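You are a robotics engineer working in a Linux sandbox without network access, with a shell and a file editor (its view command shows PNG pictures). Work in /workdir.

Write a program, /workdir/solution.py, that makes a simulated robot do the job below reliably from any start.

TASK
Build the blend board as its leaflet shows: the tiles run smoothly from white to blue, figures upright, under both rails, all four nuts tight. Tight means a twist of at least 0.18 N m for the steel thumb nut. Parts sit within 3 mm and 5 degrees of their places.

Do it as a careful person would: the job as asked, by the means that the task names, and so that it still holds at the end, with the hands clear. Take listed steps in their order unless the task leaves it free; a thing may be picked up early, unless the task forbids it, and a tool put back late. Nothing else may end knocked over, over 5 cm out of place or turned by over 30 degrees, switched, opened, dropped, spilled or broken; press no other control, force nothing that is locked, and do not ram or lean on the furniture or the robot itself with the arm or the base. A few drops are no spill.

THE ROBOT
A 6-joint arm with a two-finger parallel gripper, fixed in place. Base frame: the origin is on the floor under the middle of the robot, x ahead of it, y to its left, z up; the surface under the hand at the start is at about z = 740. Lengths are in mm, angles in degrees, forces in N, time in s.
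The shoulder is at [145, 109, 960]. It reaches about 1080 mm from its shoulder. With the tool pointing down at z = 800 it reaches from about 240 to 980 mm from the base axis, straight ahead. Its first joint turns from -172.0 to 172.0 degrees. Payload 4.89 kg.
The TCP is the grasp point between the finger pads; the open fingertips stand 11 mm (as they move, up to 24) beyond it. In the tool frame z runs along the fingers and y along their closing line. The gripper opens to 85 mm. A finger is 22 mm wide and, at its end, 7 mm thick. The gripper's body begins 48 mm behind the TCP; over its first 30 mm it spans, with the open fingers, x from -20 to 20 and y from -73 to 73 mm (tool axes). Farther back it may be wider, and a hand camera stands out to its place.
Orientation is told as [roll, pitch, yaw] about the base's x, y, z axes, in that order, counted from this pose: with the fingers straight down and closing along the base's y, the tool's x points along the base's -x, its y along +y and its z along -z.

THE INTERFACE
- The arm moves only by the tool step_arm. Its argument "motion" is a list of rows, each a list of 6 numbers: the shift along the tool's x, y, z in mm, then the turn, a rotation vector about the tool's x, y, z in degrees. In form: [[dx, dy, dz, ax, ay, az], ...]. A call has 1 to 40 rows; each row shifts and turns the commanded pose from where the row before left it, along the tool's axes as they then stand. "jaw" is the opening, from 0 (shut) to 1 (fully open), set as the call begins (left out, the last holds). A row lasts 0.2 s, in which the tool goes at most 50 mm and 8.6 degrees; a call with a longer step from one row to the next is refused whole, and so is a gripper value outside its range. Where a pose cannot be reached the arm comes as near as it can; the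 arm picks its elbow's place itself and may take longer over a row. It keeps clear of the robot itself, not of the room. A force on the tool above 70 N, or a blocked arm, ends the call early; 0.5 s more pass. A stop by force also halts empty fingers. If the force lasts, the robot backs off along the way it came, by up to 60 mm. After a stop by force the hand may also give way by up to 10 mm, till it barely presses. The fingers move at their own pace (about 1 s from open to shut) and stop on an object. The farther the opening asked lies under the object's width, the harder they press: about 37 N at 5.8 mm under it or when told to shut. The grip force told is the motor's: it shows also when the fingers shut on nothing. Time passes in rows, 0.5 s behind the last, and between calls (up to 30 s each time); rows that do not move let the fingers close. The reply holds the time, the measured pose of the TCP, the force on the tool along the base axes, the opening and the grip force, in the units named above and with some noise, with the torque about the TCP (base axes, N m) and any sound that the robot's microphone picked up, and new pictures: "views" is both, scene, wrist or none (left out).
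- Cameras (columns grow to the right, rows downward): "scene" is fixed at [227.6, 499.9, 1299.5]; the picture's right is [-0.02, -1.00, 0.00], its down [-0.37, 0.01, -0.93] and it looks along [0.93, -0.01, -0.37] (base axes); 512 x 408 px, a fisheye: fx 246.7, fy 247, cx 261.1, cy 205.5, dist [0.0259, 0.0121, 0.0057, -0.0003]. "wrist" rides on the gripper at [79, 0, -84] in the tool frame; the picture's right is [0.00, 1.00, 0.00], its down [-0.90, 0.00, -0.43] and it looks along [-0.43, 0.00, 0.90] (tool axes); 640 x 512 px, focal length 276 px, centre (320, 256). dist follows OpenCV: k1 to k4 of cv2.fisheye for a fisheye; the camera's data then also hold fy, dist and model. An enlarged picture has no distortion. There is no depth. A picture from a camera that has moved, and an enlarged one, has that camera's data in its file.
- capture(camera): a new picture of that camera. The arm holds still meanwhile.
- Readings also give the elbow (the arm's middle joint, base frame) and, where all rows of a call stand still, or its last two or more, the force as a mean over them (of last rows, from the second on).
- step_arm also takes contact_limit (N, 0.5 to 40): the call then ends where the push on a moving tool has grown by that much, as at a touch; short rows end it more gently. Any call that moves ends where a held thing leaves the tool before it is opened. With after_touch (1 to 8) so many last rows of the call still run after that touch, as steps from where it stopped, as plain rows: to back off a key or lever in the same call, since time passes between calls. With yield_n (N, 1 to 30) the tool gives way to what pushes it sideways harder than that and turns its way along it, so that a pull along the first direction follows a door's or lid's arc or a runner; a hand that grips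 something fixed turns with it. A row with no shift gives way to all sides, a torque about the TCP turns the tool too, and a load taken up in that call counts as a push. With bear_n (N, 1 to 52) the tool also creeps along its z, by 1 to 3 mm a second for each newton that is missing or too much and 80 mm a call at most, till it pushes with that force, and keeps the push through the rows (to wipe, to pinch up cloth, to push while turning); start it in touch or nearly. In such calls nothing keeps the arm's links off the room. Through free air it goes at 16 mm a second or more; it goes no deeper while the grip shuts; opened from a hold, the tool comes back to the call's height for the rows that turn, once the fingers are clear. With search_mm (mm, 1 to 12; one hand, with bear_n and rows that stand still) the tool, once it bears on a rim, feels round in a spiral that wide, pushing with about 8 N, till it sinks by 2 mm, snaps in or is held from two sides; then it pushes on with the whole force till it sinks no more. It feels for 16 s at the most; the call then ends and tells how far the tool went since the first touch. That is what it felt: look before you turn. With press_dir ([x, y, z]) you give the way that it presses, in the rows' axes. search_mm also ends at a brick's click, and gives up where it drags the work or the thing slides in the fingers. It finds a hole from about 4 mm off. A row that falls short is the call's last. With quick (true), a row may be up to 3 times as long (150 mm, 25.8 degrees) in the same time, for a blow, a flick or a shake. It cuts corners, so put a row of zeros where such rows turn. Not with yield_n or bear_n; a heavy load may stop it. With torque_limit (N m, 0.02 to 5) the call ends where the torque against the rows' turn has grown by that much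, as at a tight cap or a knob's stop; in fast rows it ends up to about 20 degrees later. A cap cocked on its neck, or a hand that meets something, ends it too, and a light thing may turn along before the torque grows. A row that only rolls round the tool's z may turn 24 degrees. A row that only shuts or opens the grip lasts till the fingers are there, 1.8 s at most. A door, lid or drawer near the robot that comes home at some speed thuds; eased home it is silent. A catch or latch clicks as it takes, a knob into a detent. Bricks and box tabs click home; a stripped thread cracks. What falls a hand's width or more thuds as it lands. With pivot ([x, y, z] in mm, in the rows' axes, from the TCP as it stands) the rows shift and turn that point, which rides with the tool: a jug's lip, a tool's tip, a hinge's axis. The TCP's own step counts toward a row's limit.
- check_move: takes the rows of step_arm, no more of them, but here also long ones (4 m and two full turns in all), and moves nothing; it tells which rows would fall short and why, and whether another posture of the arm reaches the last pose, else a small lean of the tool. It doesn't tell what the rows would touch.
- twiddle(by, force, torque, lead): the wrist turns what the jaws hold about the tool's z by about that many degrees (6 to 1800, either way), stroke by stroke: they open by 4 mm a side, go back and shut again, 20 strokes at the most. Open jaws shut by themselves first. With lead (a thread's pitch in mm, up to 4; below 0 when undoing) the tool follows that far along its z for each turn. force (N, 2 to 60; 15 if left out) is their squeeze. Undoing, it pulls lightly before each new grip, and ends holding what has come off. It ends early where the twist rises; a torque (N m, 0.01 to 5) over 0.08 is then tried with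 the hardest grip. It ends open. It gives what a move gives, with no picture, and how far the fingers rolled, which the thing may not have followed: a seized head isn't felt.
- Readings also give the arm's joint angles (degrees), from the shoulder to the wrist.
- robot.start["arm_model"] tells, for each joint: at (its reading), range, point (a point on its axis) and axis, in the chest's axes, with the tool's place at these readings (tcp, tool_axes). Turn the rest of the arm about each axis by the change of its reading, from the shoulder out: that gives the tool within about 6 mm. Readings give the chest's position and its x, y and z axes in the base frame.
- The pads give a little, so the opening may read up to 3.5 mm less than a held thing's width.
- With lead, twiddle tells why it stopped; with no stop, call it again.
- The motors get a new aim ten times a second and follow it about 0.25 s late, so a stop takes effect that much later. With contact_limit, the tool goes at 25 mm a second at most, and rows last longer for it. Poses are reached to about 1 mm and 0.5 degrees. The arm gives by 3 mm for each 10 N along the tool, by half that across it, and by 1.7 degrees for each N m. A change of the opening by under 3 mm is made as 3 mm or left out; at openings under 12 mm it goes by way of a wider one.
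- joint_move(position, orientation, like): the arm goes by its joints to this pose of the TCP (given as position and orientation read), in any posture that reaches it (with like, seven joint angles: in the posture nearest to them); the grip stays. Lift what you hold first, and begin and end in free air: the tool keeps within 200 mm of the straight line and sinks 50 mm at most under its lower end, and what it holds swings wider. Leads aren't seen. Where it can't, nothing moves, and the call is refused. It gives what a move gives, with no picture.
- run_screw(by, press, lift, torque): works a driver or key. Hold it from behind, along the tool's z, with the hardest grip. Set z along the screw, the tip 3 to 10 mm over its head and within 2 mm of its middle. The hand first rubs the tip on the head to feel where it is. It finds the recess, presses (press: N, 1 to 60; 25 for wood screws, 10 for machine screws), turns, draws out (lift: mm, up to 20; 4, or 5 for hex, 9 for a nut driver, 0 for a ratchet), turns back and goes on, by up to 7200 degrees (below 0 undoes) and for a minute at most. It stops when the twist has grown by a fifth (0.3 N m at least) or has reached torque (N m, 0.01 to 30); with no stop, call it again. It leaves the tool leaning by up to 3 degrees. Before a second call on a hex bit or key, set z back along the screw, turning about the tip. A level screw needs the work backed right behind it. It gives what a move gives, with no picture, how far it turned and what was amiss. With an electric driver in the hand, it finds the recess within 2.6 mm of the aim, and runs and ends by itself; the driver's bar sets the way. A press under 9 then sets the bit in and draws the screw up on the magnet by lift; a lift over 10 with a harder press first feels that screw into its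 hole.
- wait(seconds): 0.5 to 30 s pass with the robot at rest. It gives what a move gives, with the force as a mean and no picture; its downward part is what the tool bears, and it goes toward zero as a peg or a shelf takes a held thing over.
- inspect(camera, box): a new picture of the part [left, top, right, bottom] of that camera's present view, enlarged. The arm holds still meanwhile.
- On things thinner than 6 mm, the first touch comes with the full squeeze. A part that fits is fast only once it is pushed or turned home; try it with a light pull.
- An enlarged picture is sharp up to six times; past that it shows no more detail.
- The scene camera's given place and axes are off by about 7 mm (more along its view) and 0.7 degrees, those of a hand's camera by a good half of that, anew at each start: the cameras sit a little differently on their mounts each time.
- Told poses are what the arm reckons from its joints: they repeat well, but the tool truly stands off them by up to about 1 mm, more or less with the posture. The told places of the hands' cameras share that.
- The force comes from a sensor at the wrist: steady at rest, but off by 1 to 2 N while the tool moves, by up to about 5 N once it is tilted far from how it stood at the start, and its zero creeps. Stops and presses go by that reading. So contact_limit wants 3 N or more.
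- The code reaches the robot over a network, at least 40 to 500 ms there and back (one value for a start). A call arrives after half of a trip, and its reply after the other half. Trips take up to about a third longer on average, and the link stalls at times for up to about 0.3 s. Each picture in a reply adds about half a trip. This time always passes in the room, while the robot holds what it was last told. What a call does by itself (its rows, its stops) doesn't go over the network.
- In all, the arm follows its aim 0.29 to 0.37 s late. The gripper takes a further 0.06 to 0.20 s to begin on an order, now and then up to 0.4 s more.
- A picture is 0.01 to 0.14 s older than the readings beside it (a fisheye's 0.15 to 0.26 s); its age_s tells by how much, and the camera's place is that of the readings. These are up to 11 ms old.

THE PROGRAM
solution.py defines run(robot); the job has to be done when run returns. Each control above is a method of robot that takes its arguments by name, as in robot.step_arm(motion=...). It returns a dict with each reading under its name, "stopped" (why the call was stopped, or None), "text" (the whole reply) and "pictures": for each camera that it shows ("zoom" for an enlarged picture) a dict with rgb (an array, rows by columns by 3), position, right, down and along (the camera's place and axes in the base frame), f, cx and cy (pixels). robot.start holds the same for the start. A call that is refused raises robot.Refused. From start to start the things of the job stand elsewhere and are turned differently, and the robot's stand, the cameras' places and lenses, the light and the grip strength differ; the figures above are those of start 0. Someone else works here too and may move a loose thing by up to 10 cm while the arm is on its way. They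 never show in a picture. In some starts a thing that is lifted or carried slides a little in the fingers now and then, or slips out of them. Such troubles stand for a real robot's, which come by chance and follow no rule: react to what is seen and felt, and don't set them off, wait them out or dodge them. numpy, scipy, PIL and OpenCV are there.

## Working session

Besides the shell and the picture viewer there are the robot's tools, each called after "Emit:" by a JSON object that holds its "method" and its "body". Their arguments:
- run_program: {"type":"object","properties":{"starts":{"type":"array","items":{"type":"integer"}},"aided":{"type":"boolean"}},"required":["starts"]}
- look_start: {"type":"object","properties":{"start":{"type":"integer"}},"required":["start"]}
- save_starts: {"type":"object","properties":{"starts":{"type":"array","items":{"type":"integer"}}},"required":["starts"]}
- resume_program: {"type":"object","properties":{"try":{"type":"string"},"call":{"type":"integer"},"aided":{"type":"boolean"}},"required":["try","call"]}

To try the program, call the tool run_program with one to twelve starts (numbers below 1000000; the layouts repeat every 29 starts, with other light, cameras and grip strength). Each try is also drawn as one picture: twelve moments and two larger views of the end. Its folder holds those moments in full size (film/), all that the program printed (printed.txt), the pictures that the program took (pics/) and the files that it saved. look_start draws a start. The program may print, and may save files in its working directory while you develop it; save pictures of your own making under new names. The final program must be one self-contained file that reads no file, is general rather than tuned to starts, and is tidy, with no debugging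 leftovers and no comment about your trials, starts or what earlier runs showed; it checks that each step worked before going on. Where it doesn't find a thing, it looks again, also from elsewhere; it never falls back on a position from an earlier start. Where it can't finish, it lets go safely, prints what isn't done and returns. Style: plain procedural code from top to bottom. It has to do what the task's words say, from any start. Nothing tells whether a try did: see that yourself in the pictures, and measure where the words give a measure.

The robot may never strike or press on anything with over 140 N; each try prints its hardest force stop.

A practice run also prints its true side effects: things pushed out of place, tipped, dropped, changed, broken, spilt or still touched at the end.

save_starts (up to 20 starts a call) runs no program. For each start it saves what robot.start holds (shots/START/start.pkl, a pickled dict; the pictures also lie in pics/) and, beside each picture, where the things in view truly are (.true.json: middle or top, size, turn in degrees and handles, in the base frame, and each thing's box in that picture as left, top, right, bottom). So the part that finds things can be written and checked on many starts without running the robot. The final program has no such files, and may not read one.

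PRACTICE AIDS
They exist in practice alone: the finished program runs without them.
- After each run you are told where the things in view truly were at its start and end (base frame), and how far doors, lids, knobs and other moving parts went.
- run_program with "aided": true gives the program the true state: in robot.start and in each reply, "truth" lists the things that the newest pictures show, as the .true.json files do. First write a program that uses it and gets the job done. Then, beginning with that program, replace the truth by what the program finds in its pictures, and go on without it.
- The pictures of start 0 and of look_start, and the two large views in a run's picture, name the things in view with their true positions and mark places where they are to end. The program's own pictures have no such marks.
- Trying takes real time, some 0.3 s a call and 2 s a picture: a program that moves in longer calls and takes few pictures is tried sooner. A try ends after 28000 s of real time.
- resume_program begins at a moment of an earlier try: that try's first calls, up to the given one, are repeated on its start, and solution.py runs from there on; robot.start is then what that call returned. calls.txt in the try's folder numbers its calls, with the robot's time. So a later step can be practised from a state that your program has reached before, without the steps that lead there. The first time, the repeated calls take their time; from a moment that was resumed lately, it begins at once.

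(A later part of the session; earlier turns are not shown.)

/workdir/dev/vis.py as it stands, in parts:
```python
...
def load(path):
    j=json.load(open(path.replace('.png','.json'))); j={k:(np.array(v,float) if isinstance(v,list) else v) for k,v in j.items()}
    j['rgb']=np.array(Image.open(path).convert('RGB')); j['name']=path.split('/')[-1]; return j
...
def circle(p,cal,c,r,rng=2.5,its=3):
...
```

View /tmp/a.png

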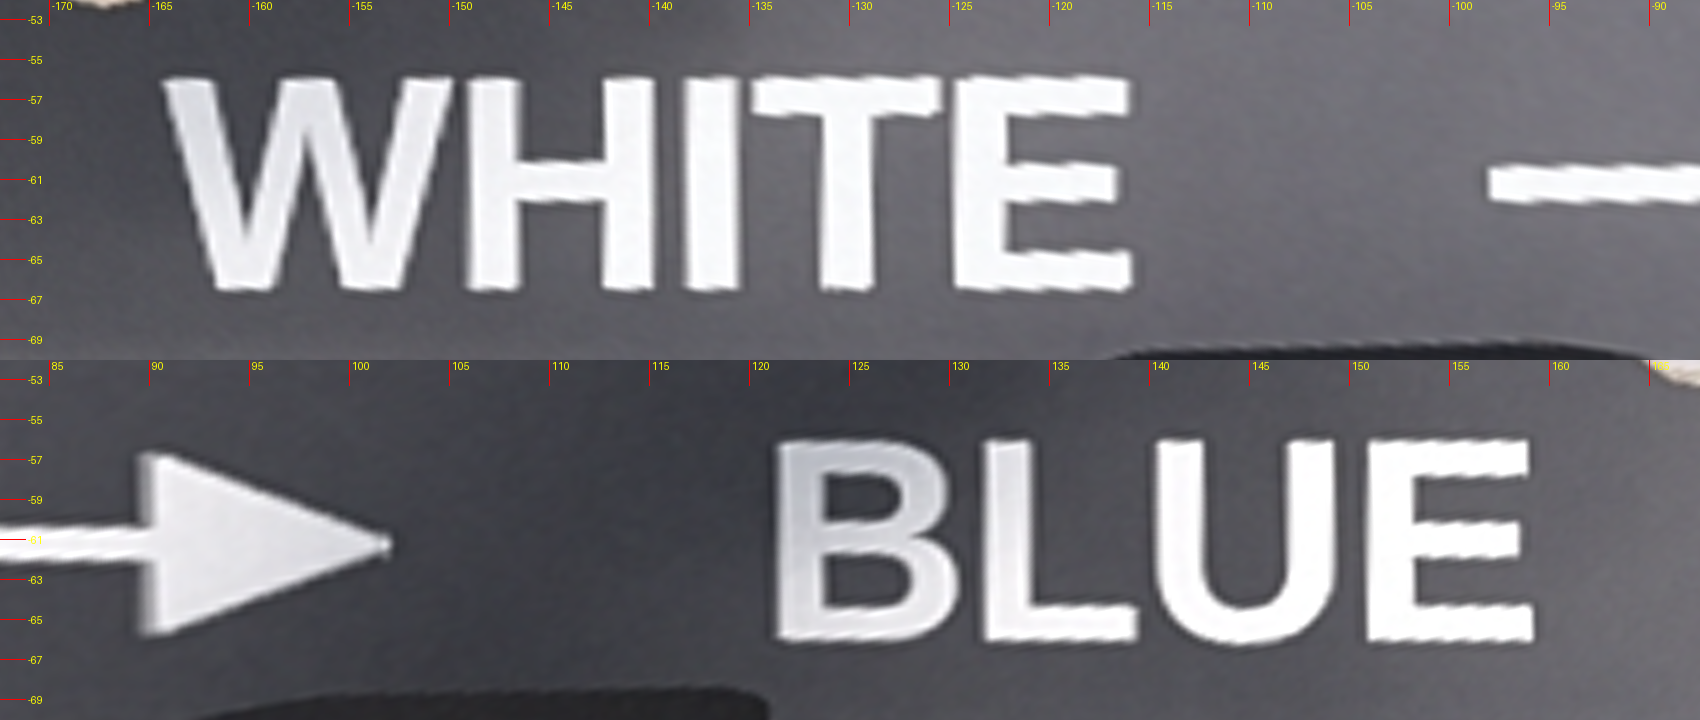

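```bash
mkdir -p /workdir/src; cd /workdir; cat > src/a_head.py <<'EOF'
"""Builds the blend board: seven tiles from white to blue, two rails over them, four tight nuts.

Poses are 4 x 4 matrices in the base frame (mm). The hand's pose has z up when the fingers point
down, y along their closing line and the camera on its -x side. A part's pose lies in the middle
of its top face. The board's lies in the middle of its row of pockets, with x from WHITE to BLUE.
"""
from types import SimpleNamespace

import cv2
import numpy as np
from scipy import ndimage
from scipy.optimize import least_squares
from scipy.spatial.transform import Rotation

# ---------------------------------------------------------------- the kit

TABLE_Z = 740.0
BOARD_THICKNESS = 22.0
POCKET_PITCH = 47.0
RIB_HEIGHT = 4.5
STUD_X, STUD_Y, STUD_HEIGHT = 182.0, 36.0, 42.0
THREAD_PITCH = 1.0
SIZE = {"tile": (44.0, 54.0, 18.0), "rail": (396.0, 26.0, 10.0), "nut": (26.0, 26.0, 15.0)}

# The print along the board's front edge: bars (left, right, bottom, top) and outlines.
LETTERING_Y = -61.0
LETTER_BARS = [
    (-148.9, -146.5, -5.25, 5.25), (-142.3, -139.9, -5.25, 5.25), (-147, -142, -0.9, 1.0),
    (-138.1, -135.6, -5.25, 5.25), (-131.5, -128.9, -5.25, 5.25), (-134.8, -125.5, 3.45, 5.25),
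    (-124.8, -122.2, -5.25, 5.25), (-123, -116.1, 3.45, 5.25), (-123, -116.7, -0.9, 0.95),
    (-123, -115.9, -5.25, -3.45), (-98.0, 91, -0.8, 0.8),
    (121.4, 123.7, -4.95, 4.95), (123, 128, 3.3, 4.95), (123, 128, -0.7, 1.0),
    (123, 128.4, -4.95, -3.3), (131.8, 134.1, -4.95, 4.95), (133, 139.3, -4.95, -3.25),
    (140.5, 142.8, -2.5, 4.95), (146.8, 149.1, -2.5, 4.95), (150.9, 153.2, -4.95, 4.95),
    (152, 158.9, 3.25, 4.95), (152, 158.5, -0.85, 0.9), (152, 159.1, -4.95, -3.25)]
LETTER_OUTLINES = [
    [(-161.6, -5.25), (-158.9, -5.25), (-157.05, 2.6), (-155.3, -5.25), (-152.5, -5.25),
     (-149.8, 5.25), (-152.2, 5.25), (-154.0, -3.0), (-155.8, 5.25), (-158.4, 5.25),
     (-160.15, -3.0), (-161.9, 5.25), (-164.3, 5.25)],
    [(89.9, -4.8), (102.3, 0), (89.9, 4.8)],
    [(128, -4.9), (129.9, -3.8), (130.5, -2.1), (129.9, -0.6), (128.3, 0.3), (129.8, 2.4),
     (129.2, 4.2), (127.5, 4.9), (127.5, 0.3), (128.1, -2.1)],
    [(140.6, -2.3), (141.9, -4.3), (144.8, -5.1), (147.7, -4.3), (149.0, -2.3), (146.7, -2.3),
     (144.8, -3.4), (142.9, -2.3)]]
EOF
cat > src/b_geom.py <<'EOF'


# ---------------------------------------------------------------- poses

def pose_at(x=0.0, y=0.0, z=0.0, rx=0.0, ry=0.0, rz=0.0):
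    """The pose with this place and this rotation vector (degrees)."""
    pose = np.eye(4)
    pose[:3, :3] = Rotation.from_rotvec([rx, ry, rz], degrees=True).as_matrix()
    pose[:3, 3] = x, y, z
    return pose


def parts_of(pose):
    return np.r_[pose[:3, 3], Rotation.from_matrix(pose[:3, :3]).as_rotvec(degrees=True)]


def seen_from(frame, pose):
    return np.linalg.inv(frame) @ pose


def to_base(pose, points):
    return np.asarray(points, float) @ pose[:3, :3].T + pose[:3, 3]


def to_local(pose, points):
    return (np.asarray(points, float) - pose[:3, 3]) @ pose[:3, :3]


def raised(pose, by):
    return pose_at(z=by) @ pose


def wrapped(angle):
    return (angle + 180.0) % 360.0 - 180.0


def heading(vector):
    return np.degrees(np.arctan2(vector[1], vector[0]))


def lean_and_yaw(pose):
    """Splits a pose's turn into a lean (a level rotation vector) and a yaw about its own z."""
    axis = np.cross([0, 0, 1], pose[:3, 2])
    size = np.linalg.norm(axis)
    lean = axis / max(size, 1e-9) * np.degrees(np.arctan2(size, pose[2, 2]))
    return lean, heading(Rotation.from_rotvec(-lean, degrees=True).apply(pose[:3, 0]))


def lean_of(pose):
    return np.linalg.norm(lean_and_yaw(pose)[0])


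def levelled(pose):
    return pose_at(*pose[:3, 3], rz=lean_and_yaw(pose)[1])


def distance(a, b):
    """The level distance between two poses."""
    return np.linalg.norm(a[:2, 3] - b[:2, 3])
EOF
cat > src/c_arm.py <<'EOF'


# ---------------------------------------------------------------- the arm

def arm_measures(start):
    """The arm's lengths, from the model that the robot gives."""
    model = start["arm_model"]
    point, axis = np.array(model["point"], float), np.array(model["axis"], float)
    flat = point - np.outer(point @ axis[1], axis[1])
    tcp = np.array(model["tcp"], float)
    return SimpleNamespace(
        shoulder=point[0] + start["chest position"],
        offset=(tcp - point[0]) @ axis[1],
        span=np.linalg.norm(flat[3] - flat[1]) + np.linalg.norm(flat[4] - flat[3]),
        wrist=abs((tcp - point[4]) @ axis[5]),
        hand=abs((tcp - point[5]) @ axis[6]))


def posture(job, hand):
    """For a pose of the hand: the arm's heading, the last joint's angle and the reach to spare."""
    arm = job.arm
    wrist = to_base(hand, [0, 0, arm.hand]) - arm.shoulder
    radius = max(np.linalg.norm(wrist[:2]), abs(arm.offset))
    turn = np.arctan2(wrist[1], wrist[0]) - np.arcsin(arm.offset / radius)
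    across = np.array([-np.sin(turn), np.cos(turn), 0])
    outward = np.cross(across, hand[:3, 2])
    stretch = wrist - arm.wrist * outward / np.linalg.norm(outward) - arm.offset * across
    roll = heading([across @ hand[:3, 1], -across @ hand[:3, 0]])
    return np.degrees(turn), roll, arm.span - np.linalg.norm(stretch)


def reachable(job, hand, spare=6.0):
    _, roll, left = posture(job, hand)
    near = np.linalg.norm(hand[:2, 3] - job.arm.shoulder[:2])
    return abs(roll) < 171 and left > spare and near > 270


def note(job, reply):
    """Keeps the readings of a reply."""
    job.hand = pose_at(*reply["position"])
    job.hand[:3, :3] = Rotation.from_euler("xyz", reply["orientation"], degrees=True).as_matrix()
    job.width = reply["grip_width"]
    job.force = np.array(reply["force"], float)
    return reply


def step(job, rows, opening=None, **options):
    """Runs rows that are given in the hand's axes, in as many calls as they take."""
    if opening is not None:
        options["jaw"] = float(np.clip(opening / 85.0, 0, 1))
    motion = (np.array(rows, float) * [-1, 1, -1, -1, 1, -1]).tolist()
    for first in range(0, len(motion), 40):
        reply = note(job, job.robot.step_arm(motion=motion[first:first + 40], **options))
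        if reply["stopped"]:
            break
    return reply


def still(count):
    return [np.zeros(6)] * count


def rows_between(job, start, end, pace):
    """Rows along a straight line, turning the way that the last joint's range allows."""
    ends = []
    for pose in (start, end):
        lean, yaw = lean_and_yaw(pose)
        turn, roll, _ = posture(job, pose)
        ends.append(np.r_[pose[:3, 3], lean, turn - roll + wrapped(yaw - turn + roll)])
    change = ends[1] - ends[0]
    count = int(np.ceil(max(np.linalg.norm(change[:3]) / pace, np.linalg.norm(change[3:]) / 7.5, 1)))
    shares = np.cumsum([0.3, 0.7] + [1] * (count - 2) + [0.7, 0.3] if count > 1 else [1]) / count
    rows, last = [], start
    for share in shares:
        between = ends[0] + share * change
        pose = pose_at(*between[:6]) @ pose_at(rz=between[6])
        rows.append(parts_of(seen_from(last, pose)))
        last = pose
    return rows


def move(job, *poses, pace=40.0, rest=0, **options):
    """Takes the hand through these poses."""
    rows = []
    for start, end in zip((job.hand,) + poses, poses):
        rows += rows_between(job, start, end, pace)
    return step(job, rows + still(rest), **options)
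EOF
cat > src/d_see.py <<'EOF'


# ---------------------------------------------------------------- pictures

def as_view(picture, mount):
    """A picture with its camera's told pose and the pose corrected for the mount's error."""
    told = pose_at(*picture["position"])
    axes = np.column_stack([picture["right"], picture["down"], picture["along"]])
    told[:3, :3] = Rotation.from_matrix(axes).as_matrix()
    return SimpleNamespace(rgb=np.asarray(picture["rgb"], np.float32), told=told, camera=told @ mount,
                           f=picture["f"], centre=np.array([picture["cx"], picture["cy"]]) - 0.5)


def pixels_of(view, points):
    local = to_local(view.camera, points)
    return view.centre + view.f * local[..., :2] / np.maximum(local[..., 2:], 1.0)


def colours_at(view, points):
    """The colours at a 2D array of points; NaN outside the picture."""
    pixels = np.clip(pixels_of(view, points), -9, 9999).astype(np.float32)
    return cv2.remap(view.rgb, pixels[..., 0], pixels[..., 1], cv2.INTER_LINEAR,
                     borderMode=cv2.BORDER_CONSTANT, borderValue=(np.nan,) * 3)


def grid(length, width, cell):
    """Points of a level rectangle about the origin; columns run along x and rows along y."""
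    xs, ys = (cell * np.arange(-round(side / 2 / cell), round(side / 2 / cell) + 1)
              for side in (length, width))
    return np.dstack([*np.meshgrid(xs, ys), np.zeros((len(ys), len(xs)))])


def look(job):
    job.wide = as_view(job.robot.capture(camera="wrist")["pictures"]["wrist"], job.mount)
    return job.wide


def look_closely(job, points):
    """An enlarged picture of the part of the hand camera's view that holds these points."""
    aim = SimpleNamespace(camera=job.hand @ job.camera @ job.mount, f=job.wide.f, centre=job.wide.centre)
    full = np.array(job.wide.rgb.shape[1::-1])
    pixels = np.clip(pixels_of(aim, points), 0, full)
    low, high = pixels.min(0), pixels.max(0)
    size = full * np.clip(((high - low) / full).max(), 0.17, 0.95)
    corner = np.clip((low + high - size) / 2, 0, full - size)
    reply = job.robot.inspect(camera="wrist", box=[int(v) for v in np.r_[corner, corner + size]])
    return as_view(reply["pictures"]["zoom"], job.mount)


def around(pose, length, width):
    return to_base(pose, [[x * length / 2, y * width / 2, 0] for x in (-1, 1) for y in (-1, 1)])


# ---------------------------------------------------------------- fitting outlines

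def outline_edges(corners, spacing, inset):
    """Points on the sides of an anticlockwise outline, as rows of place and outward normal."""
    edges = []
    for a, b in zip(np.array(corners, float), np.roll(corners, -1, 0)):
        length = np.linalg.norm(b - a)
        way = (b - a) / length
        count = max(int((length - 2 * inset) / spacing), 1)
        for along in length / 2 + spacing * (np.arange(count) - (count - 1) / 2):
            edges.append([*(a + along * way), 0, way[1], -way[0], 0])
    return np.array(edges)


def box_corners(left, right, bottom, top):
    return [(left, bottom), (right, bottom), (right, top), (left, top)]


def circle_edges(radius, count, x=0.0, inward=False):
    angles = np.arange(count) * 2 * np.pi / count
    out = np.column_stack([np.cos(angles), np.sin(angles), np.zeros(count)])
    return np.hstack([out * radius + [x, 0, 0], -out if inward else out])


def trace(view, pose, edges, tint, span):
    """Finds within span mm of each edge where the tint falls most steeply along its normal.

    Without a tint, any change of colour counts. Gives the edges found and their rays in the camera.
    """
    pixel = np.linalg.norm(view.camera[:3, 3] - to_base(pose, edges[:, :3]), axis=1).min() / view.f
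    offsets = np.linspace(-1, 1, 2 * int(span / pixel * 2 + 5) + 1) * (span + 2 * pixel)
    pitch = offsets[1] - offsets[0]
    lines = edges[:, None, :3] + offsets[:, None] * edges[:, None, 3:]
    aside = np.cross(edges[:, None, 3:], [0, 0, 0.3])
    colours = np.mean([colours_at(view, to_base(pose, lines + k * aside)) for k in (-1, 0, 1)], 0)
    inside = np.isfinite(colours).all((1, 2))
    edges = edges[inside]
    slope = ndimage.gaussian_filter1d(colours[inside], max(0.6 * pixel, 0.12) / pitch, axis=1, order=1)
    fall = (np.linalg.norm(slope, axis=2) if tint is None else -slope @ tint) * pixel / pitch
    best = (fall * (1 - 0.5 * (offsets / offsets[-1]) ** 2))[:, 2:-2].argmax(1) + 2
    before, peak, after = (fall[np.arange(len(best)), best + k] for k in (-1, 0, 1))
    between = (before - after) / np.minimum(2 * (before - 2 * peak + after), -1e-6)
    found = (peak > 1.5) & (abs(between) < 1)
    points = edges[:, :3] + (offsets[best] + between * pitch)[:, None] * edges[:, 3:]
    rays = to_local(view.camera, to_base(pose, points))
    return SimpleNamespace(edges=edges[found], rays=rays[found], in_view=len(edges), pixel=pixel)


def misses(traced, camera, pose):
    """How far each traced ray passes outside its edge, in mm."""
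    eye = seen_from(pose, camera)
    rays = traced.rays @ eye[:3, :3].T
    hits = eye[:3, 3] + rays * ((traced.edges[:, 2] - eye[2, 3]) / rays[:, 2])[:, None]
    return ((hits - traced.edges[:, :3]) * traced.edges[:, 3:]).sum(1)


def fit(view, guess, edges, tint, spans, freedom):
    """Moves a pose till its edges lie on the picture's. Gives it and the edges that agree.

    freedom tells how far the guess may be off in each of its six parts (mm, degrees).
    """
    freedom, change = np.array(freedom, float), np.zeros(6)
    for span in spans:
        traced = trace(view, guess @ pose_at(*change * freedom), edges, tint, span)
        if len(traced.edges) < 12:
            return guess, edges[:0]
        scale = max(0.15 * span, 0.3 * traced.pixel, 0.1)

        def errors(trial):
            miss = misses(traced, view.camera, guess @ pose_at(*trial * freedom)) / scale
            return np.r_[0.5 * np.sign(miss) * np.sqrt(np.log1p(miss ** 2)), trial]

        change = least_squares(errors, change, method="lm", max_nfev=200).x
    pose = guess @ pose_at(*change * freedom)
    agree = abs(misses(traced, view.camera, pose)) < max(0.4, 0.8 * traced.pixel)
    return pose, traced.edges[agree]


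# ---------------------------------------------------------------- the board

GREY = np.array([0.3, 0.5, 0.2])


def lettering_image(cell):
    """The board's print as it would appear on grid(340, 16, cell) about its middle line."""
    rows, columns = grid(340, 16, cell).shape[:2]
    fine = np.zeros((rows * 8, columns * 8), np.uint8)
    for outline in [box_corners(*bar) for bar in LETTER_BARS] + LETTER_OUTLINES:
        corners = (np.array(outline) / cell + [columns / 2, rows / 2]) * 8 - 0.5
        cv2.fillPoly(fine, [np.round(corners).astype(np.int32)], 255)
    return cv2.resize(fine, (columns, rows), interpolation=cv2.INTER_AREA).astype(np.float32)


def lettering_edges():
    outlines = [box_corners(*bar) for bar in LETTER_BARS] + LETTER_OUTLINES[:2]
    edges = np.vstack([outline_edges(outline, 0.7, 0.5) for outline in outlines])
    image = lettering_image(0.25)
    for gap in (0.5, 1.2):
        cells = (edges[:, :2] + gap * edges[:, 3:5]) / 0.25 + np.array(image.shape[::-1]) // 2
        edges = edges[image[tuple(np.round(cells).astype(int).T[::-1])] < 30]
    on_shaft = abs(edges[:, 0]) < 89
    edges = edges[~on_shaft | (np.arange(len(edges)) % 3 == 0)]
    return edges + [0, LETTERING_Y, 0, 0, 0, 0]


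LETTERING_EDGES = lettering_edges()


def match_lettering(view, guess, reach, turns, cell):
    """Seeks the board's print within reach mm of a guess. Gives the likeness and the board's pose."""
    template = cv2.GaussianBlur(lettering_image(cell), (0, 0), 1.0)
    points = grid(340 + 2 * reach, 16 + 2 * reach, cell)
    best = (-1.0, guess)
    for turn in turns:
        strip = guess @ pose_at(y=LETTERING_Y, rz=turn)
        grey = colours_at(view, to_base(strip, points)) @ GREY
        grey = np.nan_to_num(grey, nan=255).astype(np.float32)
        thin = cv2.morphologyEx(grey, cv2.MORPH_TOPHAT, np.ones((int(7 / cell) * 2 + 1,) * 2))
        likeness = cv2.matchTemplate(cv2.GaussianBlur(thin, (0, 0), 1.0), template, cv2.TM_CCOEFF_NORMED)
        strength = cv2.matchTemplate(thin, template / template.sum(), cv2.TM_CCORR)
        _, score, _, (column, row) = cv2.minMaxLoc(likeness * (strength > 8))
        if score > best[0]:
            middle = points[row + template.shape[0] // 2, column + template.shape[1] // 2]
            best = (score, strip @ pose_at(*middle) @ pose_at(y=-LETTERING_Y))
    return best


def fit_board(view, guess, height_doubt):
    return fit(view, guess, LETTERING_EDGES, GREY, (2.0, 1.0, 0.6), (5, 5, height_doubt, 0, 0, 2))


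def solve_mount(views, board):
    """The error of the camera's mount and the board's pose that suit all these views at once."""
    traces = []
    for view in views:
        _, rough = match_lettering(view, board, 20, (-2, -1, 0, 1, 2), 1.0)
        pose, agreeing = fit_board(view, rough, 10)
        if len(agreeing) > 150:
            traces.append((view, trace(view, pose, agreeing, GREY, 0.5)))

    def errors(trial):
        mount, pose = pose_at(*trial[:6]), board @ pose_at(*trial[6:])
        return np.concatenate([misses(traced, view.told @ mount, pose) for view, traced in traces])

    def weighed(trial):
        height = board[2, 3] + trial[8] - TABLE_Z - BOARD_THICKNESS
        return np.r_[errors(trial), 1.0 * height, 100 * trial[9], 10 * trial[10]]

    if len(traces) < 5:
        return None
    best = least_squares(weighed, np.zeros(12), method="lm").x
    return pose_at(*best[:6]), board @ pose_at(*best[6:]), np.sqrt(np.mean(errors(best) ** 2))
EOF
cat > dev/lib.py <<'EOF'
import glob,json,sys,time
from PIL import Image, ImageDraw
for _f in sorted(glob.glob('/workdir/src/*.py')): exec(compile(open(_f).read(),_f,'exec'))
np.set_printoptions(precision=2,suppress=True,linewidth=190)
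def loadpic(path):
    j=json.load(open(path.replace('.png','.json'))); j={k:(np.array(v,float) if isinstance(v,list) else v) for k,v in j.items()}
    j['rgb']=np.array(Image.open(path).convert('RGB')); return j
def V(path,mount=np.eye(4)):
    v=as_view(loadpic(path),mount); v.name=path.split('/')[-1]; return v
def draw(view,pts,col=(255,0,0),im=None,s=1):
    if im is None: im=cv2.resize(view.rgb.astype(np.uint8),None,fx=s,fy=s,interpolation=cv2.INTER_CUBIC)
    for u,v in (pixels_of(view,pts).reshape(-1,2)+.5)*s-.5:
        if 0<=u<im.shape[1]-1 and 0<=v<im.shape[0]-1: cv2.circle(im,(int(round(u)),int(round(v))),1,col,-1)
    return im
def sheet(ims,cols,path='/tmp/a.png',s=1):
    ims=[np.nan_to_num(i).clip(0,255).astype(np.uint8) for i in ims]
    ims=[np.dstack([i]*3) if i.ndim==2 else i for i in ims]
    if s!=1: ims=[cv2.resize(i,None,fx=s,fy=s,interpolation=cv2.INTER_AREA if s<1 else cv2.INTER_CUBIC) for i in ims]
    h=max(i.shape[0] for i in ims);w=max(i.shape[1] for i in ims)
    W=np.zeros((h*((len(ims)+cols-1)//cols),w*cols,3),np.uint8)
    for k,i in enumerate(ims): W[h*(k//cols):h*(k//cols)+i.shape[0],w*(k%cols):w*(k%cols)+i.shape[1]]=i
    Image.fromarray(W).save(path)
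def truth(s):
    T={}
    for c in ['scene','wrist']:
        for t in json.load(open(f'/workdir/shots/{s%29}/pics/000_{c}.true.json'))['things']: T[(t['name'],tuple(t['centre']))]=t
    return list(T.values())
EOF
cat > dev/t1.py <<'EOF'
exec(open('dev/lib.py').read())
vs=[V(f) for f in sorted(glob.glob('runs/005_start2/pics/*wrist.png'))]
t=time.time()
s,b=match_lettering(vs[0],pose_at(750,0,762),500,range(0,360,2),2.0);print(s,parts_of(b),time.time()-t)
for v in vs:
    t=time.time()
    s,r=match_lettering(v,b,20,(-2,-1,0,1,2),1.0);p,a=fit_board(v,r,10);print(v.name,round(s,2),parts_of(p),len(a),len(LETTERING_EDGES),round(time.time()-t,2))
m,b,e=solve_mount(vs[1:],b);print(parts_of(m),b[:3,3],lean_and_yaw(b),e)
for v in vs:
    v.camera=v.told@m
    p,a=fit_board(v,b,10);print(v.name,parts_of(seen_from(b,p)),len(a))
EOF
python3 dev/t1.py
```

```text
0.8875579237937927 [ 764.06 -145.54  762.     -0.     -0.    -92.  ] 5.331865310668945
000_wrist.png 0.86 [ 761.24 -143.45  765.7    -0.     -0.    -91.44] 652 712 0.06
002_wrist.png 0.83 [ 761.08 -145.63  760.05   -0.     -0.    -91.32] 568 712 0.07
010_wrist.png 0.86 [ 765.08 -144.2   765.45   -0.     -0.    -91.36] 689 712 0.05
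013_wrist.png 0.85 [ 766.59 -142.43  765.39   -0.     -0.    -91.4 ] 702 712 0.05
016_wrist.png 0.85 [ 763.46 -141.11  761.83   -0.     -0.    -91.35] 550 712 0.05
018_wrist.png 0.85 [ 761.8  -141.15  765.36   -0.     -0.    -91.37] 700 712 0.05
021_wrist.png 0.83 [ 763.1  -139.56  765.1    -0.     -0.    -91.31] 642 712 0.05
024_wrist.png 0.85 [ 766.42 -140.83  765.45   -0.     -0.    -91.34] 705 712 0.05
026_wrist.png 0.66 [ 762.67 -139.92  765.77   -0.     -0.    -91.31] 435 712 0.04
031_wrist.png 0.69 [ 762.28 -141.54  764.05   -0.     -0.    -91.24] 412 712 0.05
035_wrist.png 0.9 [ 761.82 -142.6   765.88   -0.     -0.    -91.35] 712 712 0.05
037_wrist.png 0.85 [ 760.81 -142.97  764.66   -0.     -0.    -91.47] 708 712 0.06
040_wrist.png 0.83 [ 763.   -141.21  762.4    -0.     -0.    -91.36] 566 712 0.05
042_wrist.png 0.62 [ 765.71 -144.26  765.69   -0.     -0.    -91.33] 363 712 0.05
[ 2.32  1.15  2.87  0.04 -0.26  0.05] [ 764.09 -142.16  762.9 ] (array([ 0.06, -0.  ,  0.  ]), np.float64(-91.48174792824224)) 0.744997499426381
000_wrist.png [ 1.17 -1.21  1.15  0.    0.    0.04] 648
002_wrist.png [-0.45 -0.01  0.79  0.    0.   -0.04] 702
010_wrist.png [ 0.08 -0.19  0.08  0.    0.   -0.06] 690
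013_wrist.png [ 0.24  0.15  0.43  0.    0.   -0.05] 702
016_wrist.png [-0.05 -0.05  0.36  0.    0.   -0.02] 706
018_wrist.png [-0.13  0.    0.65  0.    0.   -0.05] 699
021_wrist.png [-0.48  0.16  0.28 -0.    0.    0.01] 642
024_wrist.png [0.09 0.49 0.38 0.   0.   0.02] 705
026_wrist.png [-0.07 -0.17  0.86  0.   -0.    0.01] 435
031_wrist.png [0.43 0.17 0.01 0.   0.   0.07] 414
035_wrist.png [-0.02 -0.27  0.85  0.    0.   -0.01] 711
037_wrist.png [ 0.16 -0.49  0.66 -0.    0.   -0.06] 705
040_wrist.png [0.48 0.18 0.39 0.   0.   0.04] 697
042_wrist.png [-0.07  0.44  0.47  0.    0.   -0.04] 363
```

```bash
cd /workdir; sed -i 's/, method="lm", max_nfev=200/, max_nfev=25/; s/, method="lm"//' src/d_see.py; python3 dev/t1.py | tail -18
```

```text
037_wrist.png 0.85 [ 760.81 -142.97  764.66   -0.     -0.    -91.47] 708 712 0.06
040_wrist.png 0.83 [ 763.   -141.21  762.4    -0.     -0.    -91.36] 566 712 0.05
042_wrist.png 0.62 [ 765.71 -144.26  765.69   -0.     -0.    -91.33] 363 712 0.05
[ 2.32  1.15  2.87  0.04 -0.26  0.05] [ 764.09 -142.16  762.9 ] (array([ 0.06, -0.  ,  0.  ]), np.float64(-91.48174699061684)) 0.7450017266252725
000_wrist.png [ 1.17 -1.21  1.15 -0.    0.    0.04] 648
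002_wrist.png [-0.45 -0.01  0.79 -0.    0.   -0.04] 702
010_wrist.png [ 0.08 -0.19  0.08 -0.    0.   -0.06] 690
013_wrist.png [ 0.24  0.15  0.43 -0.    0.   -0.05] 702
016_wrist.png [-0.05 -0.05  0.36 -0.    0.   -0.02] 706
018_wrist.png [-0.13  0.    0.65 -0.    0.   -0.05] 699
021_wrist.png [-0.48  0.16  0.28 -0.    0.    0.01] 642
024_wrist.png [ 0.09  0.49  0.38 -0.    0.    0.02] 705
026_wrist.png [-0.07 -0.17  0.86 -0.    0.    0.01] 435
031_wrist.png [ 0.43  0.17  0.01 -0.    0.    0.07] 414
035_wrist.png [-0.02 -0.27  0.85 -0.    0.   -0.01] 711
037_wrist.png [ 0.16 -0.49  0.66 -0.    0.   -0.06] 705
040_wrist.png [ 0.48  0.18  0.39 -0.    0.    0.04] 697
042_wrist.png [-0.07  0.44  0.47 -0.    0.   -0.04] 363
```

```bash
cd /workdir; cat > dev/t2.py <<'EOF'
exec(open('dev/lib.py').read())
vs=[V(f) for f in sorted(glob.glob('runs/005_start2/pics/*wrist.png'))]
b=pose_at(764,-142,763,rz=-91.3)
ims=[]
for v in vs[1:]:
    s,r=match_lettering(v,b,20,(-2,-1,0,1,2),1.0);p,a=fit_board(v,r,10)
    t=trace(v,p,a,GREY,.5);m=misses(t,v.camera,p);print(v.name,len(m),m.mean().round(2),m.std().round(2),t.pixel)
    ims.append(draw(v,to_base(v.camera,t.rays)))
sheet(ims[:6],3)
EOF
python3 dev/t2.py
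```

```text
002_wrist.png 703 0.13 0.2 0.94807319245061
010_wrist.png 689 0.2 0.21 0.9569655365847943
013_wrist.png 702 0.21 0.19 0.9619607850737718
016_wrist.png 702 0.19 0.19 0.9386267895241991
018_wrist.png 702 0.17 0.15 0.9396735753994195
021_wrist.png 642 0.18 0.18 0.959077875761388
024_wrist.png 705 0.2 0.2 0.9687117991966293
026_wrist.png 435 0.07 0.11 0.5451563316044785
031_wrist.png 414 0.1 0.11 0.5243493242048615
035_wrist.png 711 0.28 0.24 1.3721872917456526
037_wrist.png 708 0.29 0.26 1.0698163090275064
040_wrist.png 702 0.13 0.17 0.8817755903914792
042_wrist.png 363 0.07 0.11 0.5567438919601253
```

View /tmp/a.png

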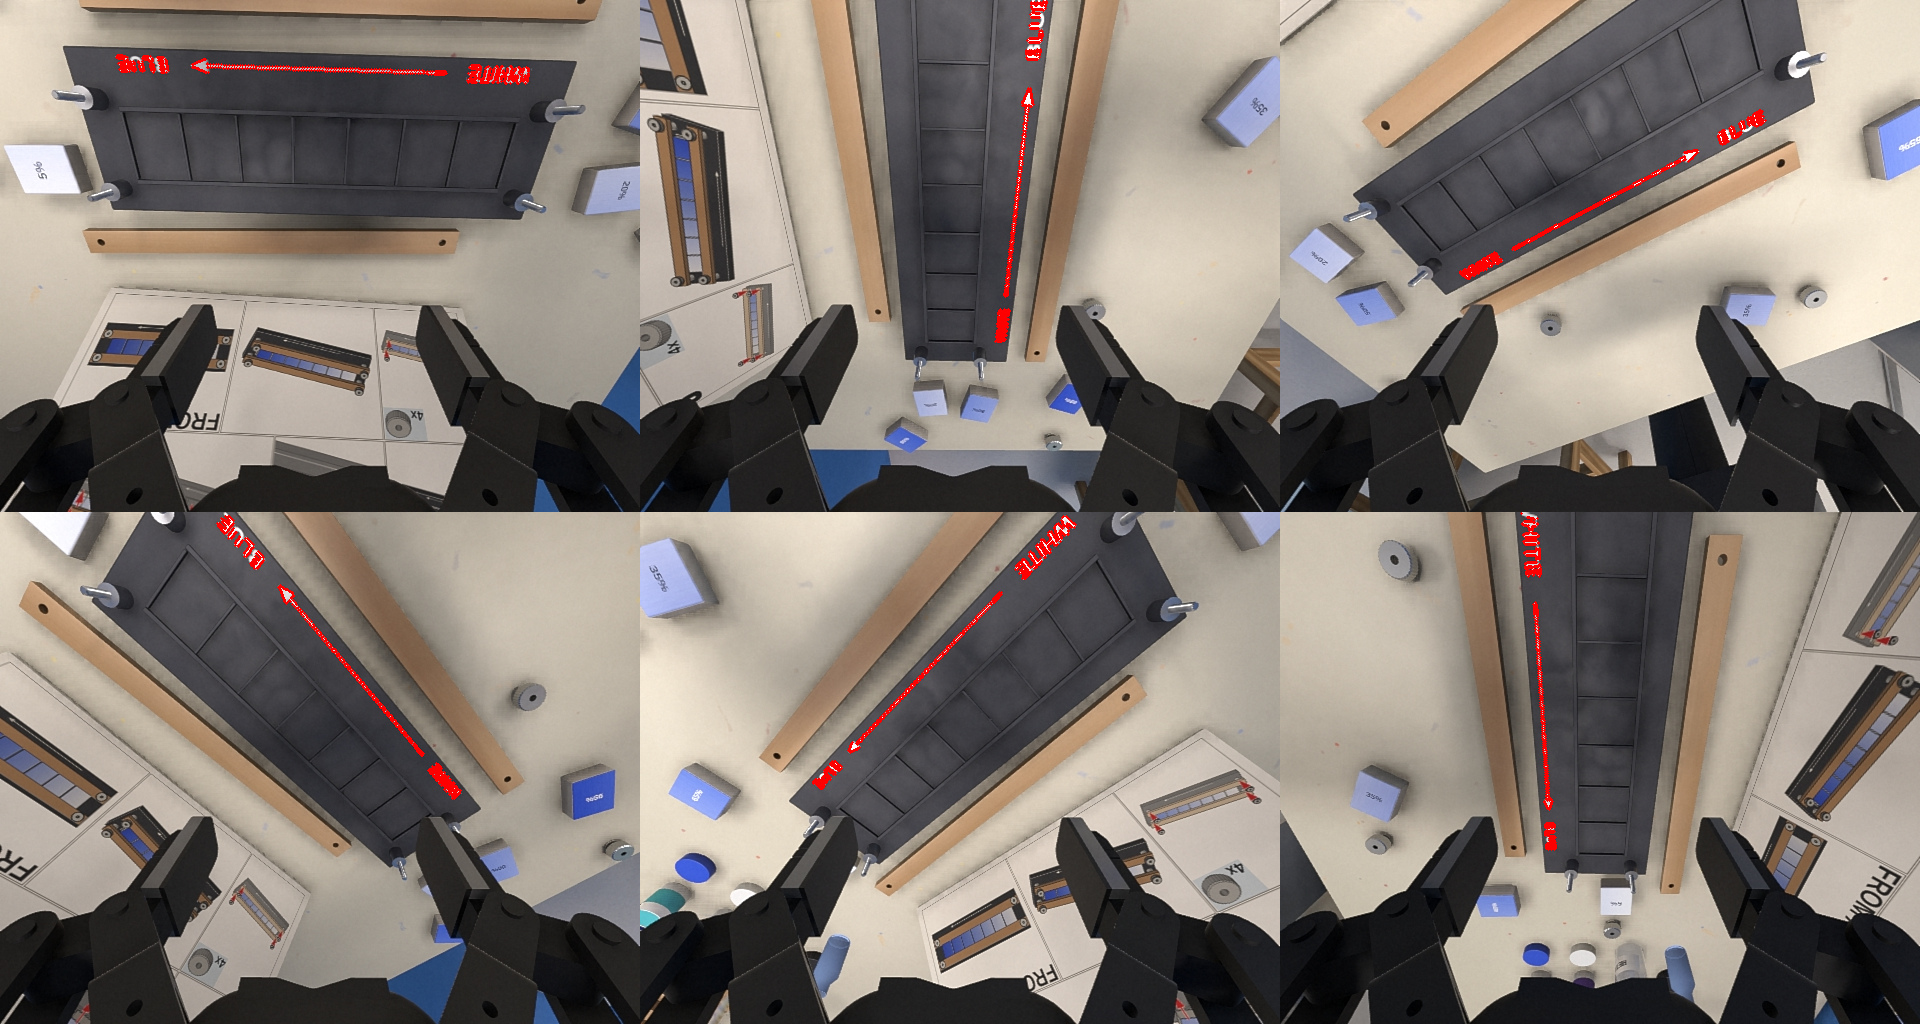

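```bash
cd /workdir; python3 - <<'EOF'
s=open('src/d_see.py').read()
s=s.replace('''        _, rough = match_lettering(view, board, 20, (-2, -1, 0, 1, 2), 1.0)
        pose, agreeing = fit_board(view, rough, 10)
''','''        matches = [match_lettering(view, raised(board, z), 16, (-1, 0, 1), 1.0) for z in range(-12, 13, 2)]
        pose, agreeing = fit_board(view, max(matches, key=lambda match: match[0])[1], 5)
''')
s=s.replace("found = (peak > 1.5) & (abs(between) < 1)","found = (peak > max(1.5, 0.15 * np.percentile(np.r_[peak, 0], 80))) & (abs(between) < 1)")
open('src/d_see.py','w').write(s)
EOF
cat > dev/t1.py <<'EOF'
exec(open('dev/lib.py').read())
vs=[V(f) for f in sorted(glob.glob('runs/005_start2/pics/*wrist.png'))]
b=pose_at(764,-145,762,rz=-92)
t=time.time()
m,b,e=solve_mount(vs[1:],b);print(parts_of(m),b[:3,3],lean_and_yaw(b),e,time.time()-t)
for v in vs:
    v.camera=v.told@m
    p,a=fit_board(v,b,10);print(v.name,parts_of(seen_from(b,p)),len(a))
EOF
python3 dev/t1.py
```

```text
[ 1.27  0.57  3.13 -0.08 -0.02 -0.19] [ 764.18 -141.99  763.06] (array([ 0.07, -0.  ,  0.  ]), np.float64(-91.18929873092925)) 0.29076705870475417 2.2592921257019043
000_wrist.png [ 0.04 -0.22  0.38  0.   -0.    0.01] 635
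002_wrist.png [-0.01  0.05  0.06 -0.   -0.    0.  ] 695
010_wrist.png [-0.06 -0.11 -0.16 -0.   -0.   -0.01] 685
013_wrist.png [-0.08 -0.01 -0.11 -0.   -0.   -0.04] 696
016_wrist.png [-0.12  0.06  0.01  0.   -0.    0.01] 698
018_wrist.png [ 0.21 -0.08  0.02 -0.   -0.   -0.02] 699
021_wrist.png [-0.06 -0.03 -0.13  0.   -0.    0.01] 639
024_wrist.png [ 0.01  0.23 -0.1   0.   -0.    0.01] 699
026_wrist.png [-0.08  0.07  0.38  0.   -0.   -0.02] 435
031_wrist.png [ 0.47 -0.16 -0.26  0.   -0.    0.04] 415
035_wrist.png [-0.07  0.03  0.26 -0.   -0.    0.01] 706
037_wrist.png [ 0.02 -0.26  0.3   0.   -0.    0.03] 700
040_wrist.png [ 0.21  0.02 -0.1   0.   -0.    0.01] 695
042_wrist.png [ 0.22 -0.1   0.28 -0.   -0.    0.03] 362
```

```bash
cd /workdir; cat > src/f_survey.py <<'EOF'


# ---------------------------------------------------------------- looking round

def new_job(robot):
    job = SimpleNamespace(robot=robot, arm=arm_measures(robot.start), mount=np.eye(4), board=None,
                          loose=[], done=set())
    note(job, robot.start)
    job.wide = as_view(robot.start["pictures"]["wrist"], job.mount)
    job.camera = seen_from(job.hand, job.wide.told)
    return job


def vantage(job, point, aside=0.0):
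    """A high pose from which the camera sees this point clear of the fingers."""
    outward = heading(point - job.arm.shoulder) + aside
    for lean in (10, 0, 18, 26, 34, -10, 42):
        hand = pose_at(rz=outward) @ pose_at(ry=-lean)
        eye = to_base(pose_at(point[0], point[1], TABLE_Z, rz=outward),
                      [-400 * np.tan(np.radians(lean + 8)), 0, 400])
        hand[:3, 3] = eye - to_base(hand, job.camera[:3, 3])
        if reachable(job, hand, spare=20):
            return hand
    return None


def look_from_above(job, point, aside=0.0):
    hand = vantage(job, np.asarray(point, float), aside)
    if hand is None:
        return None
    move(job, hand, rest=2, opening=85)
    return look(job)


def find_board(job):
    """Looks over the table till the board's print shows."""
    for aside in (0, 25, -25):
        for way in (0, -30, 30, -60, 60):
            middle = pose_at(*job.arm.shoulder[:2], TABLE_Z + BOARD_THICKNESS, rz=way) @ pose_at(x=700)
            view = look_from_above(job, middle[:3, 3], aside)
            _, board = match_lettering(view, middle, 330, range(0, 360, 2), 2.5)
            likeness, board = match_lettering(view, board, 12, np.arange(-2, 2.1, 0.5), 1.5)
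            if likeness > 0.7:
                job.board = board
                return True
    return False


def calibrate(job):
    """Finds how the camera truly sits on the hand, by seeing the board's print from all sides."""
    places = [(0, -110, 150, 25, 0, 90), (0, 10, 150, 0, 0, 90), (-60, -10, 120, 0, 22, 60),
              (-80, -30, 80, 0, 0, 0), (0, -100, 140, 0, 0, -50), (-20, -30, 110, 0, 0, 0),
              (60, -10, 120, 0, -22, 120), (80, -30, 80, 0, 0, 180), (0, -100, 140, 0, 0, 230),
              (20, -30, 110, 0, 0, 180)]
    views = [job.wide]
    for *place, yaw in places:
        hand = job.board @ pose_at(*place) @ pose_at(rz=yaw)
        if reachable(job, hand):
            move(job, hand, rest=3)
            views.append(look(job))
    solved = solve_mount(views, job.board)
    if solved is None or solved[2] > 0.6:
        return False
    job.mount, job.board = solved[0], levelled(solved[1])
    return True
EOF
cat > dev/build.sh <<'EOF'
#!/bin/bash
# usage: build.sh [dev tail file]
cd /workdir; cat src/*.py > solution.py; for f in "$@"; do echo >> solution.py; cat $f >> solution.py; done; python3 -m py_compile solution.py
EOF
chmod +x dev/build.sh
cat > dev/r_collect.py <<'EOF'
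import pickle
def run(robot):
    job=new_job(robot)
    print(find_board(job)); print(calibrate(job),parts_of(job.mount).round(2),parts_of(job.board).round(2))
    T={};seen=set();log=[]
    for x,y in ((300,-230),(0,-230),(-300,-230),(-300,120),(0,120),(300,120)):
        v=look_from_above(job,to_base(job.board,[x,y,0]))
        if v is None: print('no vantage',x,y); continue
        log.append(('wide',x,y))
        for t in robot.wait(seconds=.5).get('truth',[]): T[(t['name'],tuple(t['centre']))]=t
        for k,t in T.items():
            l=to_local(job.board,t['centre'])
            if k not in seen and t['name'] in('canvas tile','steel thumb nut') and abs(l[0]-x)<=150 and (l[1]>-55)==(y>0):
                seen.add(k); look_closely(job,around(pose_at(*t['centre'],rz=lean_and_yaw(job.hand)[1]),100,100)); log.append(('zoom',t))
    pickle.dump(dict(T=list(T.values()),log=log,mount=job.mount,board=job.board),open('data.pkl','wb'))
    print(len(seen))
EOF
dev/build.sh dev/r_collect.py
```

```text
(no output)
```

Emit:
{"method": "run_program", "body": {"starts": [0,1,14], "aided": true}}

```text
start 0: the program ran to its end; ended at 68 s after 51 calls; force stops 0; side effects: none; picture: runs/006_start0/film.png
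truly, at the start (base frame, mm): blend board middle [801.0, 12.0, 772.0], turned -88.0 degrees; canvas tile middle [658.0, -283.0, 749.0], turned 167.0 degrees; canvas tile middle [572.0, 148.0, 749.0], turned -152.0 degrees; canvas tile middle [790.0, -271.0, 749.0], turned 169.0 degrees; canvas tile middle [890.0, 299.0, 749.0], turned -36.0 degrees; canvas tile middle [575.0, 57.0, 749.0], turned -49.0 degrees; canvas tile middle [483.0, 150.0, 749.0], turned 33.0 degrees; canvas tile middle [970.0, 270.0, 749.0], turned 21.0 degrees; clamp rail middle [920.0, -19.0, 745.0], turned -90.0 degrees; clamp rail middle [693.0, -9.0, 745.0], turned -88.0 degrees; steel thumb nut middle [1066.0, 260.0, 747.0], turned 12.0 degrees; steel thumb nut middle [633.0, -116.0, 747.0], turned 140.0 degrees; steel thumb nut middle [977.0, -77.0, 747.0], turned -132.0 degrees; steel thumb nut middle [928.0, -266.0, 747.0], turned -95.0 degrees; blue pot lid middle [705.0, -436.0, 746.0], turned -90.0 degrees
truly, at the end (base frame, mm): blend board middle [801.0, 12.0, 772.0], turned -88.0 degrees; canvas tile middle [658.0, -283.0, 749.0], turned 167.0 degrees; canvas tile middle [572.0, 148.0, 749.0], turned -152.0 degrees; canvas tile middle [790.0, -271.0, 749.0], turned 169.0 degrees; canvas tile middle [890.0, 299.0, 749.0], turned -36.0 degrees; canvas tile middle [575.0, 57.0, 749.0], turned -49.0 degrees; canvas tile middle [483.0, 150.0, 749.0], turned 33.0 degrees; canvas tile middle [970.0, 270.0, 749.0], turned 21.0 degrees; clamp rail middle [920.0, -19.0, 745.0], turned -90.0 degrees; clamp rail middle [693.0, -9.0, 745.0], turned -88.0 degrees; steel thumb nut middle [633.0, -116.0, 747.0], turned 140.0 degrees; steel thumb nut middle [977.0, -77.0, 747.0],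 turned -132.0 degrees; steel thumb nut middle [928.0, -266.0, 747.0], turned -95.0 degrees; small retarder jar middle [857.0, -436.0, 771.0], turned -90.0 degrees; small mist bottle middle [933.0, -436.0, 777.0], turned -90.0 degrees; white pot lid middle [781.0, -436.0, 746.0], turned -90.0 degrees
True
True [ 3.35  7.42 -0.44  0.34  0.27 -0.01] [807.43  13.1  762.35   0.     0.   -88.04]
11

start 1: the program ran to its end; ended at 77 s after 51 calls; force stops 0; side effects: none; picture: runs/006_start1/film.png
truly, at the start (base frame, mm): blend board middle [832.0, -62.0, 772.0], turned -91.0 degrees; canvas tile middle [818.0, -402.0, 749.0], turned -29.0 degrees; canvas tile middle [872.0, 218.0, 749.0], turned -54.0 degrees; canvas tile middle [717.0, -393.0, 749.0], turned 148.0 degrees; canvas tile middle [761.0, 195.0, 749.0], turned 160.0 degrees; canvas tile middle [974.0, -280.0, 749.0], turned -163.0 degrees; canvas tile middle [597.0, 181.0, 749.0], turned 157.0 degrees; canvas tile middle [952.0, 267.0, 749.0], turned -24.0 degrees; clamp rail middle [967.0, -33.0, 745.0], turned -79.0 degrees; clamp rail middle [692.0, -66.0, 745.0], turned -89.0 degrees; steel thumb nut middle [705.0, 284.0, 747.0], turned -39.0 degrees; steel thumb nut middle [577.0, 251.0, 747.0], turned -158.0 degrees; steel thumb nut middle [832.0, -328.0, 747.0], turned 166.0 degrees; steel thumb nut middle [604.0, -72.0, 747.0], turned 14.0 degrees
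truly, at the end (base frame, mm): blend board middle [832.0, -62.0, 772.0], turned -91.0 degrees; canvas tile middle [818.0, -402.0, 749.0], turned -29.0 degrees; canvas tile middle [872.0, 218.0, 749.0], turned -54.0 degrees; canvas tile middle [717.0, -393.0, 749.0], turned 148.0 degrees; canvas tile middle [761.0, 195.0, 749.0], turned 160.0 degrees; canvas tile middle [974.0, -280.0, 749.0], turned -163.0 degrees; canvas tile middle [597.0, 181.0, 749.0], turned 157.0 degrees; canvas tile middle [952.0, 267.0, 749.0], turned -24.0 degrees; clamp rail middle [967.0, -33.0, 745.0], turned -79.0 degrees; clamp rail middle [692.0, -66.0, 745.0], turned -89.0 degrees; steel thumb nut middle [577.0, 251.0, 747.0], turned -158.0 degrees; steel thumb nut middle [832.0, -328.0, 747.0], turned 166.0 degrees; small retarder jar middle [857.0, -486.0, 771.0], turned -90.0 degrees; small mist bottle middle [933.0, -486.0, 777.0], turned -90.0 degrees; white pot lid middle [781.0, -486.0, 746.0], turned -90.0 degrees; blue pot lid middle [705.0, -486.0, 746.0], turned -90.0 degrees
True
True [ 3.85  1.58 -7.29  0.18  0.01 -0.81] [839.03 -62.79 762.28  -0.    -0.   -91.07]
11

start 14: the program ran to its end; ended at 73 s after 51 calls; force stops 0; side effects: none; picture: runs/006_start14/film.png
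truly, at the start (base frame, mm): blend board middle [717.0, -305.0, 772.0], turned -136.0 degrees; canvas tile middle [531.0, -593.0, 749.0], turned 24.0 degrees; canvas tile middle [1025.0, -96.0, 749.0], turned -162.0 degrees; canvas tile middle [720.0, -528.0, 749.0], turned 133.0 degrees; canvas tile middle [564.0, -52.0, 749.0], turned 67.0 degrees; canvas tile middle [641.0, -585.0, 749.0], turned -29.0 degrees; canvas tile middle [577.0, -163.0, 749.0], turned 112.0 degrees; canvas tile middle [843.0, -59.0, 749.0], turned 53.0 degrees; clamp rail middle [792.0, -382.0, 745.0], turned -135.0 degrees; clamp rail middle [655.0, -210.0, 745.0], turned -132.0 degrees; steel thumb nut middle [718.0, 38.0, 747.0], turned 62.0 degrees; steel thumb nut middle [700.0, 103.0, 747.0], turned 137.0 degrees; steel thumb nut middle [545.0, -513.0, 747.0], turned -59.0 degrees; steel thumb nut middle [419.0, -419.0, 747.0], turned -49.0 degrees
truly, at the end (base frame, mm): blend board middle [717.0, -305.0, 772.0], turned -136.0 degrees; canvas tile middle [531.0, -593.0, 749.0], turned 24.0 degrees; canvas tile middle [1025.0, -96.0, 749.0], turned -162.0 degrees; canvas tile middle [720.0, -528.0, 749.0], turned 133.0 degrees; canvas tile middle [564.0, -52.0, 749.0], turned 67.0 degrees; canvas tile middle [641.0, -585.0, 749.0], turned -29.0 degrees; canvas tile middle [577.0, -163.0, 749.0], turned 112.0 degrees; canvas tile middle [843.0, -59.0, 749.0], turned 53.0 degrees; clamp rail middle [792.0, -382.0, 745.0], turned -135.0 degrees; clamp rail middle [655.0, -210.0, 745.0], turned -132.0 degrees; steel thumb nut middle [718.0, 38.0, 747.0], turned 62.0 degrees; steel thumb nut middle [700.0, 103.0, 747.0], turned 137.0 degrees; steel thumb nut middle [545.0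, -513.0, 747.0], turned -59.0 degrees; steel thumb nut middle [419.0, -419.0, 747.0], turned -49.0 degrees; small mist bottle middle [493.0, -685.0, 777.0], turned -135.0 degrees; small retarder jar middle [439.0, -631.0, 771.0], turned -135.0 degrees
True
True [ 0.85 -3.31  2.12  0.13 -0.38  0.22] [ 720.99 -310.37  762.6    -0.     -0.   -136.45]
11
```

```bash
cd /workdir; ls runs runs/*start14
```

```text
runs:
002_start1
004_start0
005_start2
006_start0
006_start1
006_start14

runs/006_start14:
calls.txt
data.pkl
film
film.png
pics
printed.txt
solution.py
```

```bash
cd /workdir; cat > dev/t3.py <<'EOF'
exec(open('dev/lib.py').read())
import pickle
ims=[];zs=[]
for s in (0,1,14):
    d=pickle.load(open(f'runs/006_start{s}/data.pkl','rb'))
    fs=sorted(glob.glob(f'runs/006_start{s}/pics/*.png'))[-len(d['log']):]
    for f,l in zip(fs,d['log']):
        v=V(f,d['mount'])
        if l[0]=='wide': ims.append(v.rgb[:400])
        else:
            t=l[1];p=pose_at(*t['centre'][:2],t['foot_top_z'][1],rz=t['yaw']);k=1 if 'tile' in t['name'] else .6
            zs.append(colours_at(v,to_base(p,grid(76*k,76*k,.45*k)))[::-1])
sheet(ims[6:12],3);sheet(zs,11,'/tmp/b.png')
EOF
python3 dev/t3.py
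cat > dev/r_exp.py <<'EOF'
import pickle
def tip(w): return 11+np.sqrt(57**2-(w/2-5)**2)-43
def run(robot):
    job=new_job(robot)
    T={(t['name'],tuple(t['centre'])):t for t in robot.start['truth']}
    find_board(job); calibrate(job); log=[]
    for t in robot.wait(seconds=.5)['truth']: T[(t['name'],tuple(t['centre']))]=t
    spot=job.board@pose_at(0,45,0,rz=0)
    move(job,raised(spot,120))
    for w in (85,64,34,10):
        h=job.board@pose_at(0,45,0,rz=90)
        move(job,raised(h,35),opening=w,rest=3)
        r=move(job,raised(h,5),pace=2,contact_limit=4)
        z=job.hand[2,3];f=job.force[2];r2=note(job,robot.wait(seconds=.5))
        print(w,job.width,'tip',round(z-job.board[2,3],1),f,round(job.hand[2,3]-job.board[2,3],1),job.force[2],round(tip(w),1),r['stopped'])
    move(job,raised(h,100))
    for t in T.values():
        kind={'canvas tile':'tile','clamp rail':'rail','steel thumb nut':'nut'}.get(t['name'])
        if not kind: continue
        p=pose_at(*t['centre'][:2],t['foot_top_z'][1],rz=t['yaw']);L,W,H=SIZE[kind]
        z=-H+{'tile':6.5,'rail':2.5,'nut':3.5}[kind]+tip(W)
        hs=[p@pose_at(z=z,rz=a) for a in (0,180)]
        h=min(hs,key=lambda h:abs(posture(job,h)[1]))
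        if not reachable(job,h): continue
        move(job,raised(h,90),raised(h,40),opening=85,rest=3)
        look_closely(job,around(p,min(L,100)+25,W+25));log.append(('hover',t))
        move(job,raised(h,25),opening=W+10,rest=2)
        r=move(job,h,pace=5,contact_limit=6)
        r=step(job,still(6),opening=W-8)
        look_closely(job,around(p,L+15,W+15));log.append(('held',t,job.hand.copy()))
        print(kind,job.width,r['grip_force'],job.force)
        step(job,still(3),opening=W+10)
        move(job,raised(h,90))
        if kind=='nut': nut=p
    h=pose_at(nut[0,3]+20,nut[1,3]+150,800)@pose_at(rz=-90)
    move(job,raised(h,100),h,opening=85,rest=3)
    look_closely(job,around(nut,30,30));log.append(('side',t))
    pickle.dump(dict(T=list(T.values()),log=log,mount=job.mount,board=job.board),open('data.pkl','wb'))
EOF
dev/build.sh dev/r_exp.py
```

```text
(no output)
```

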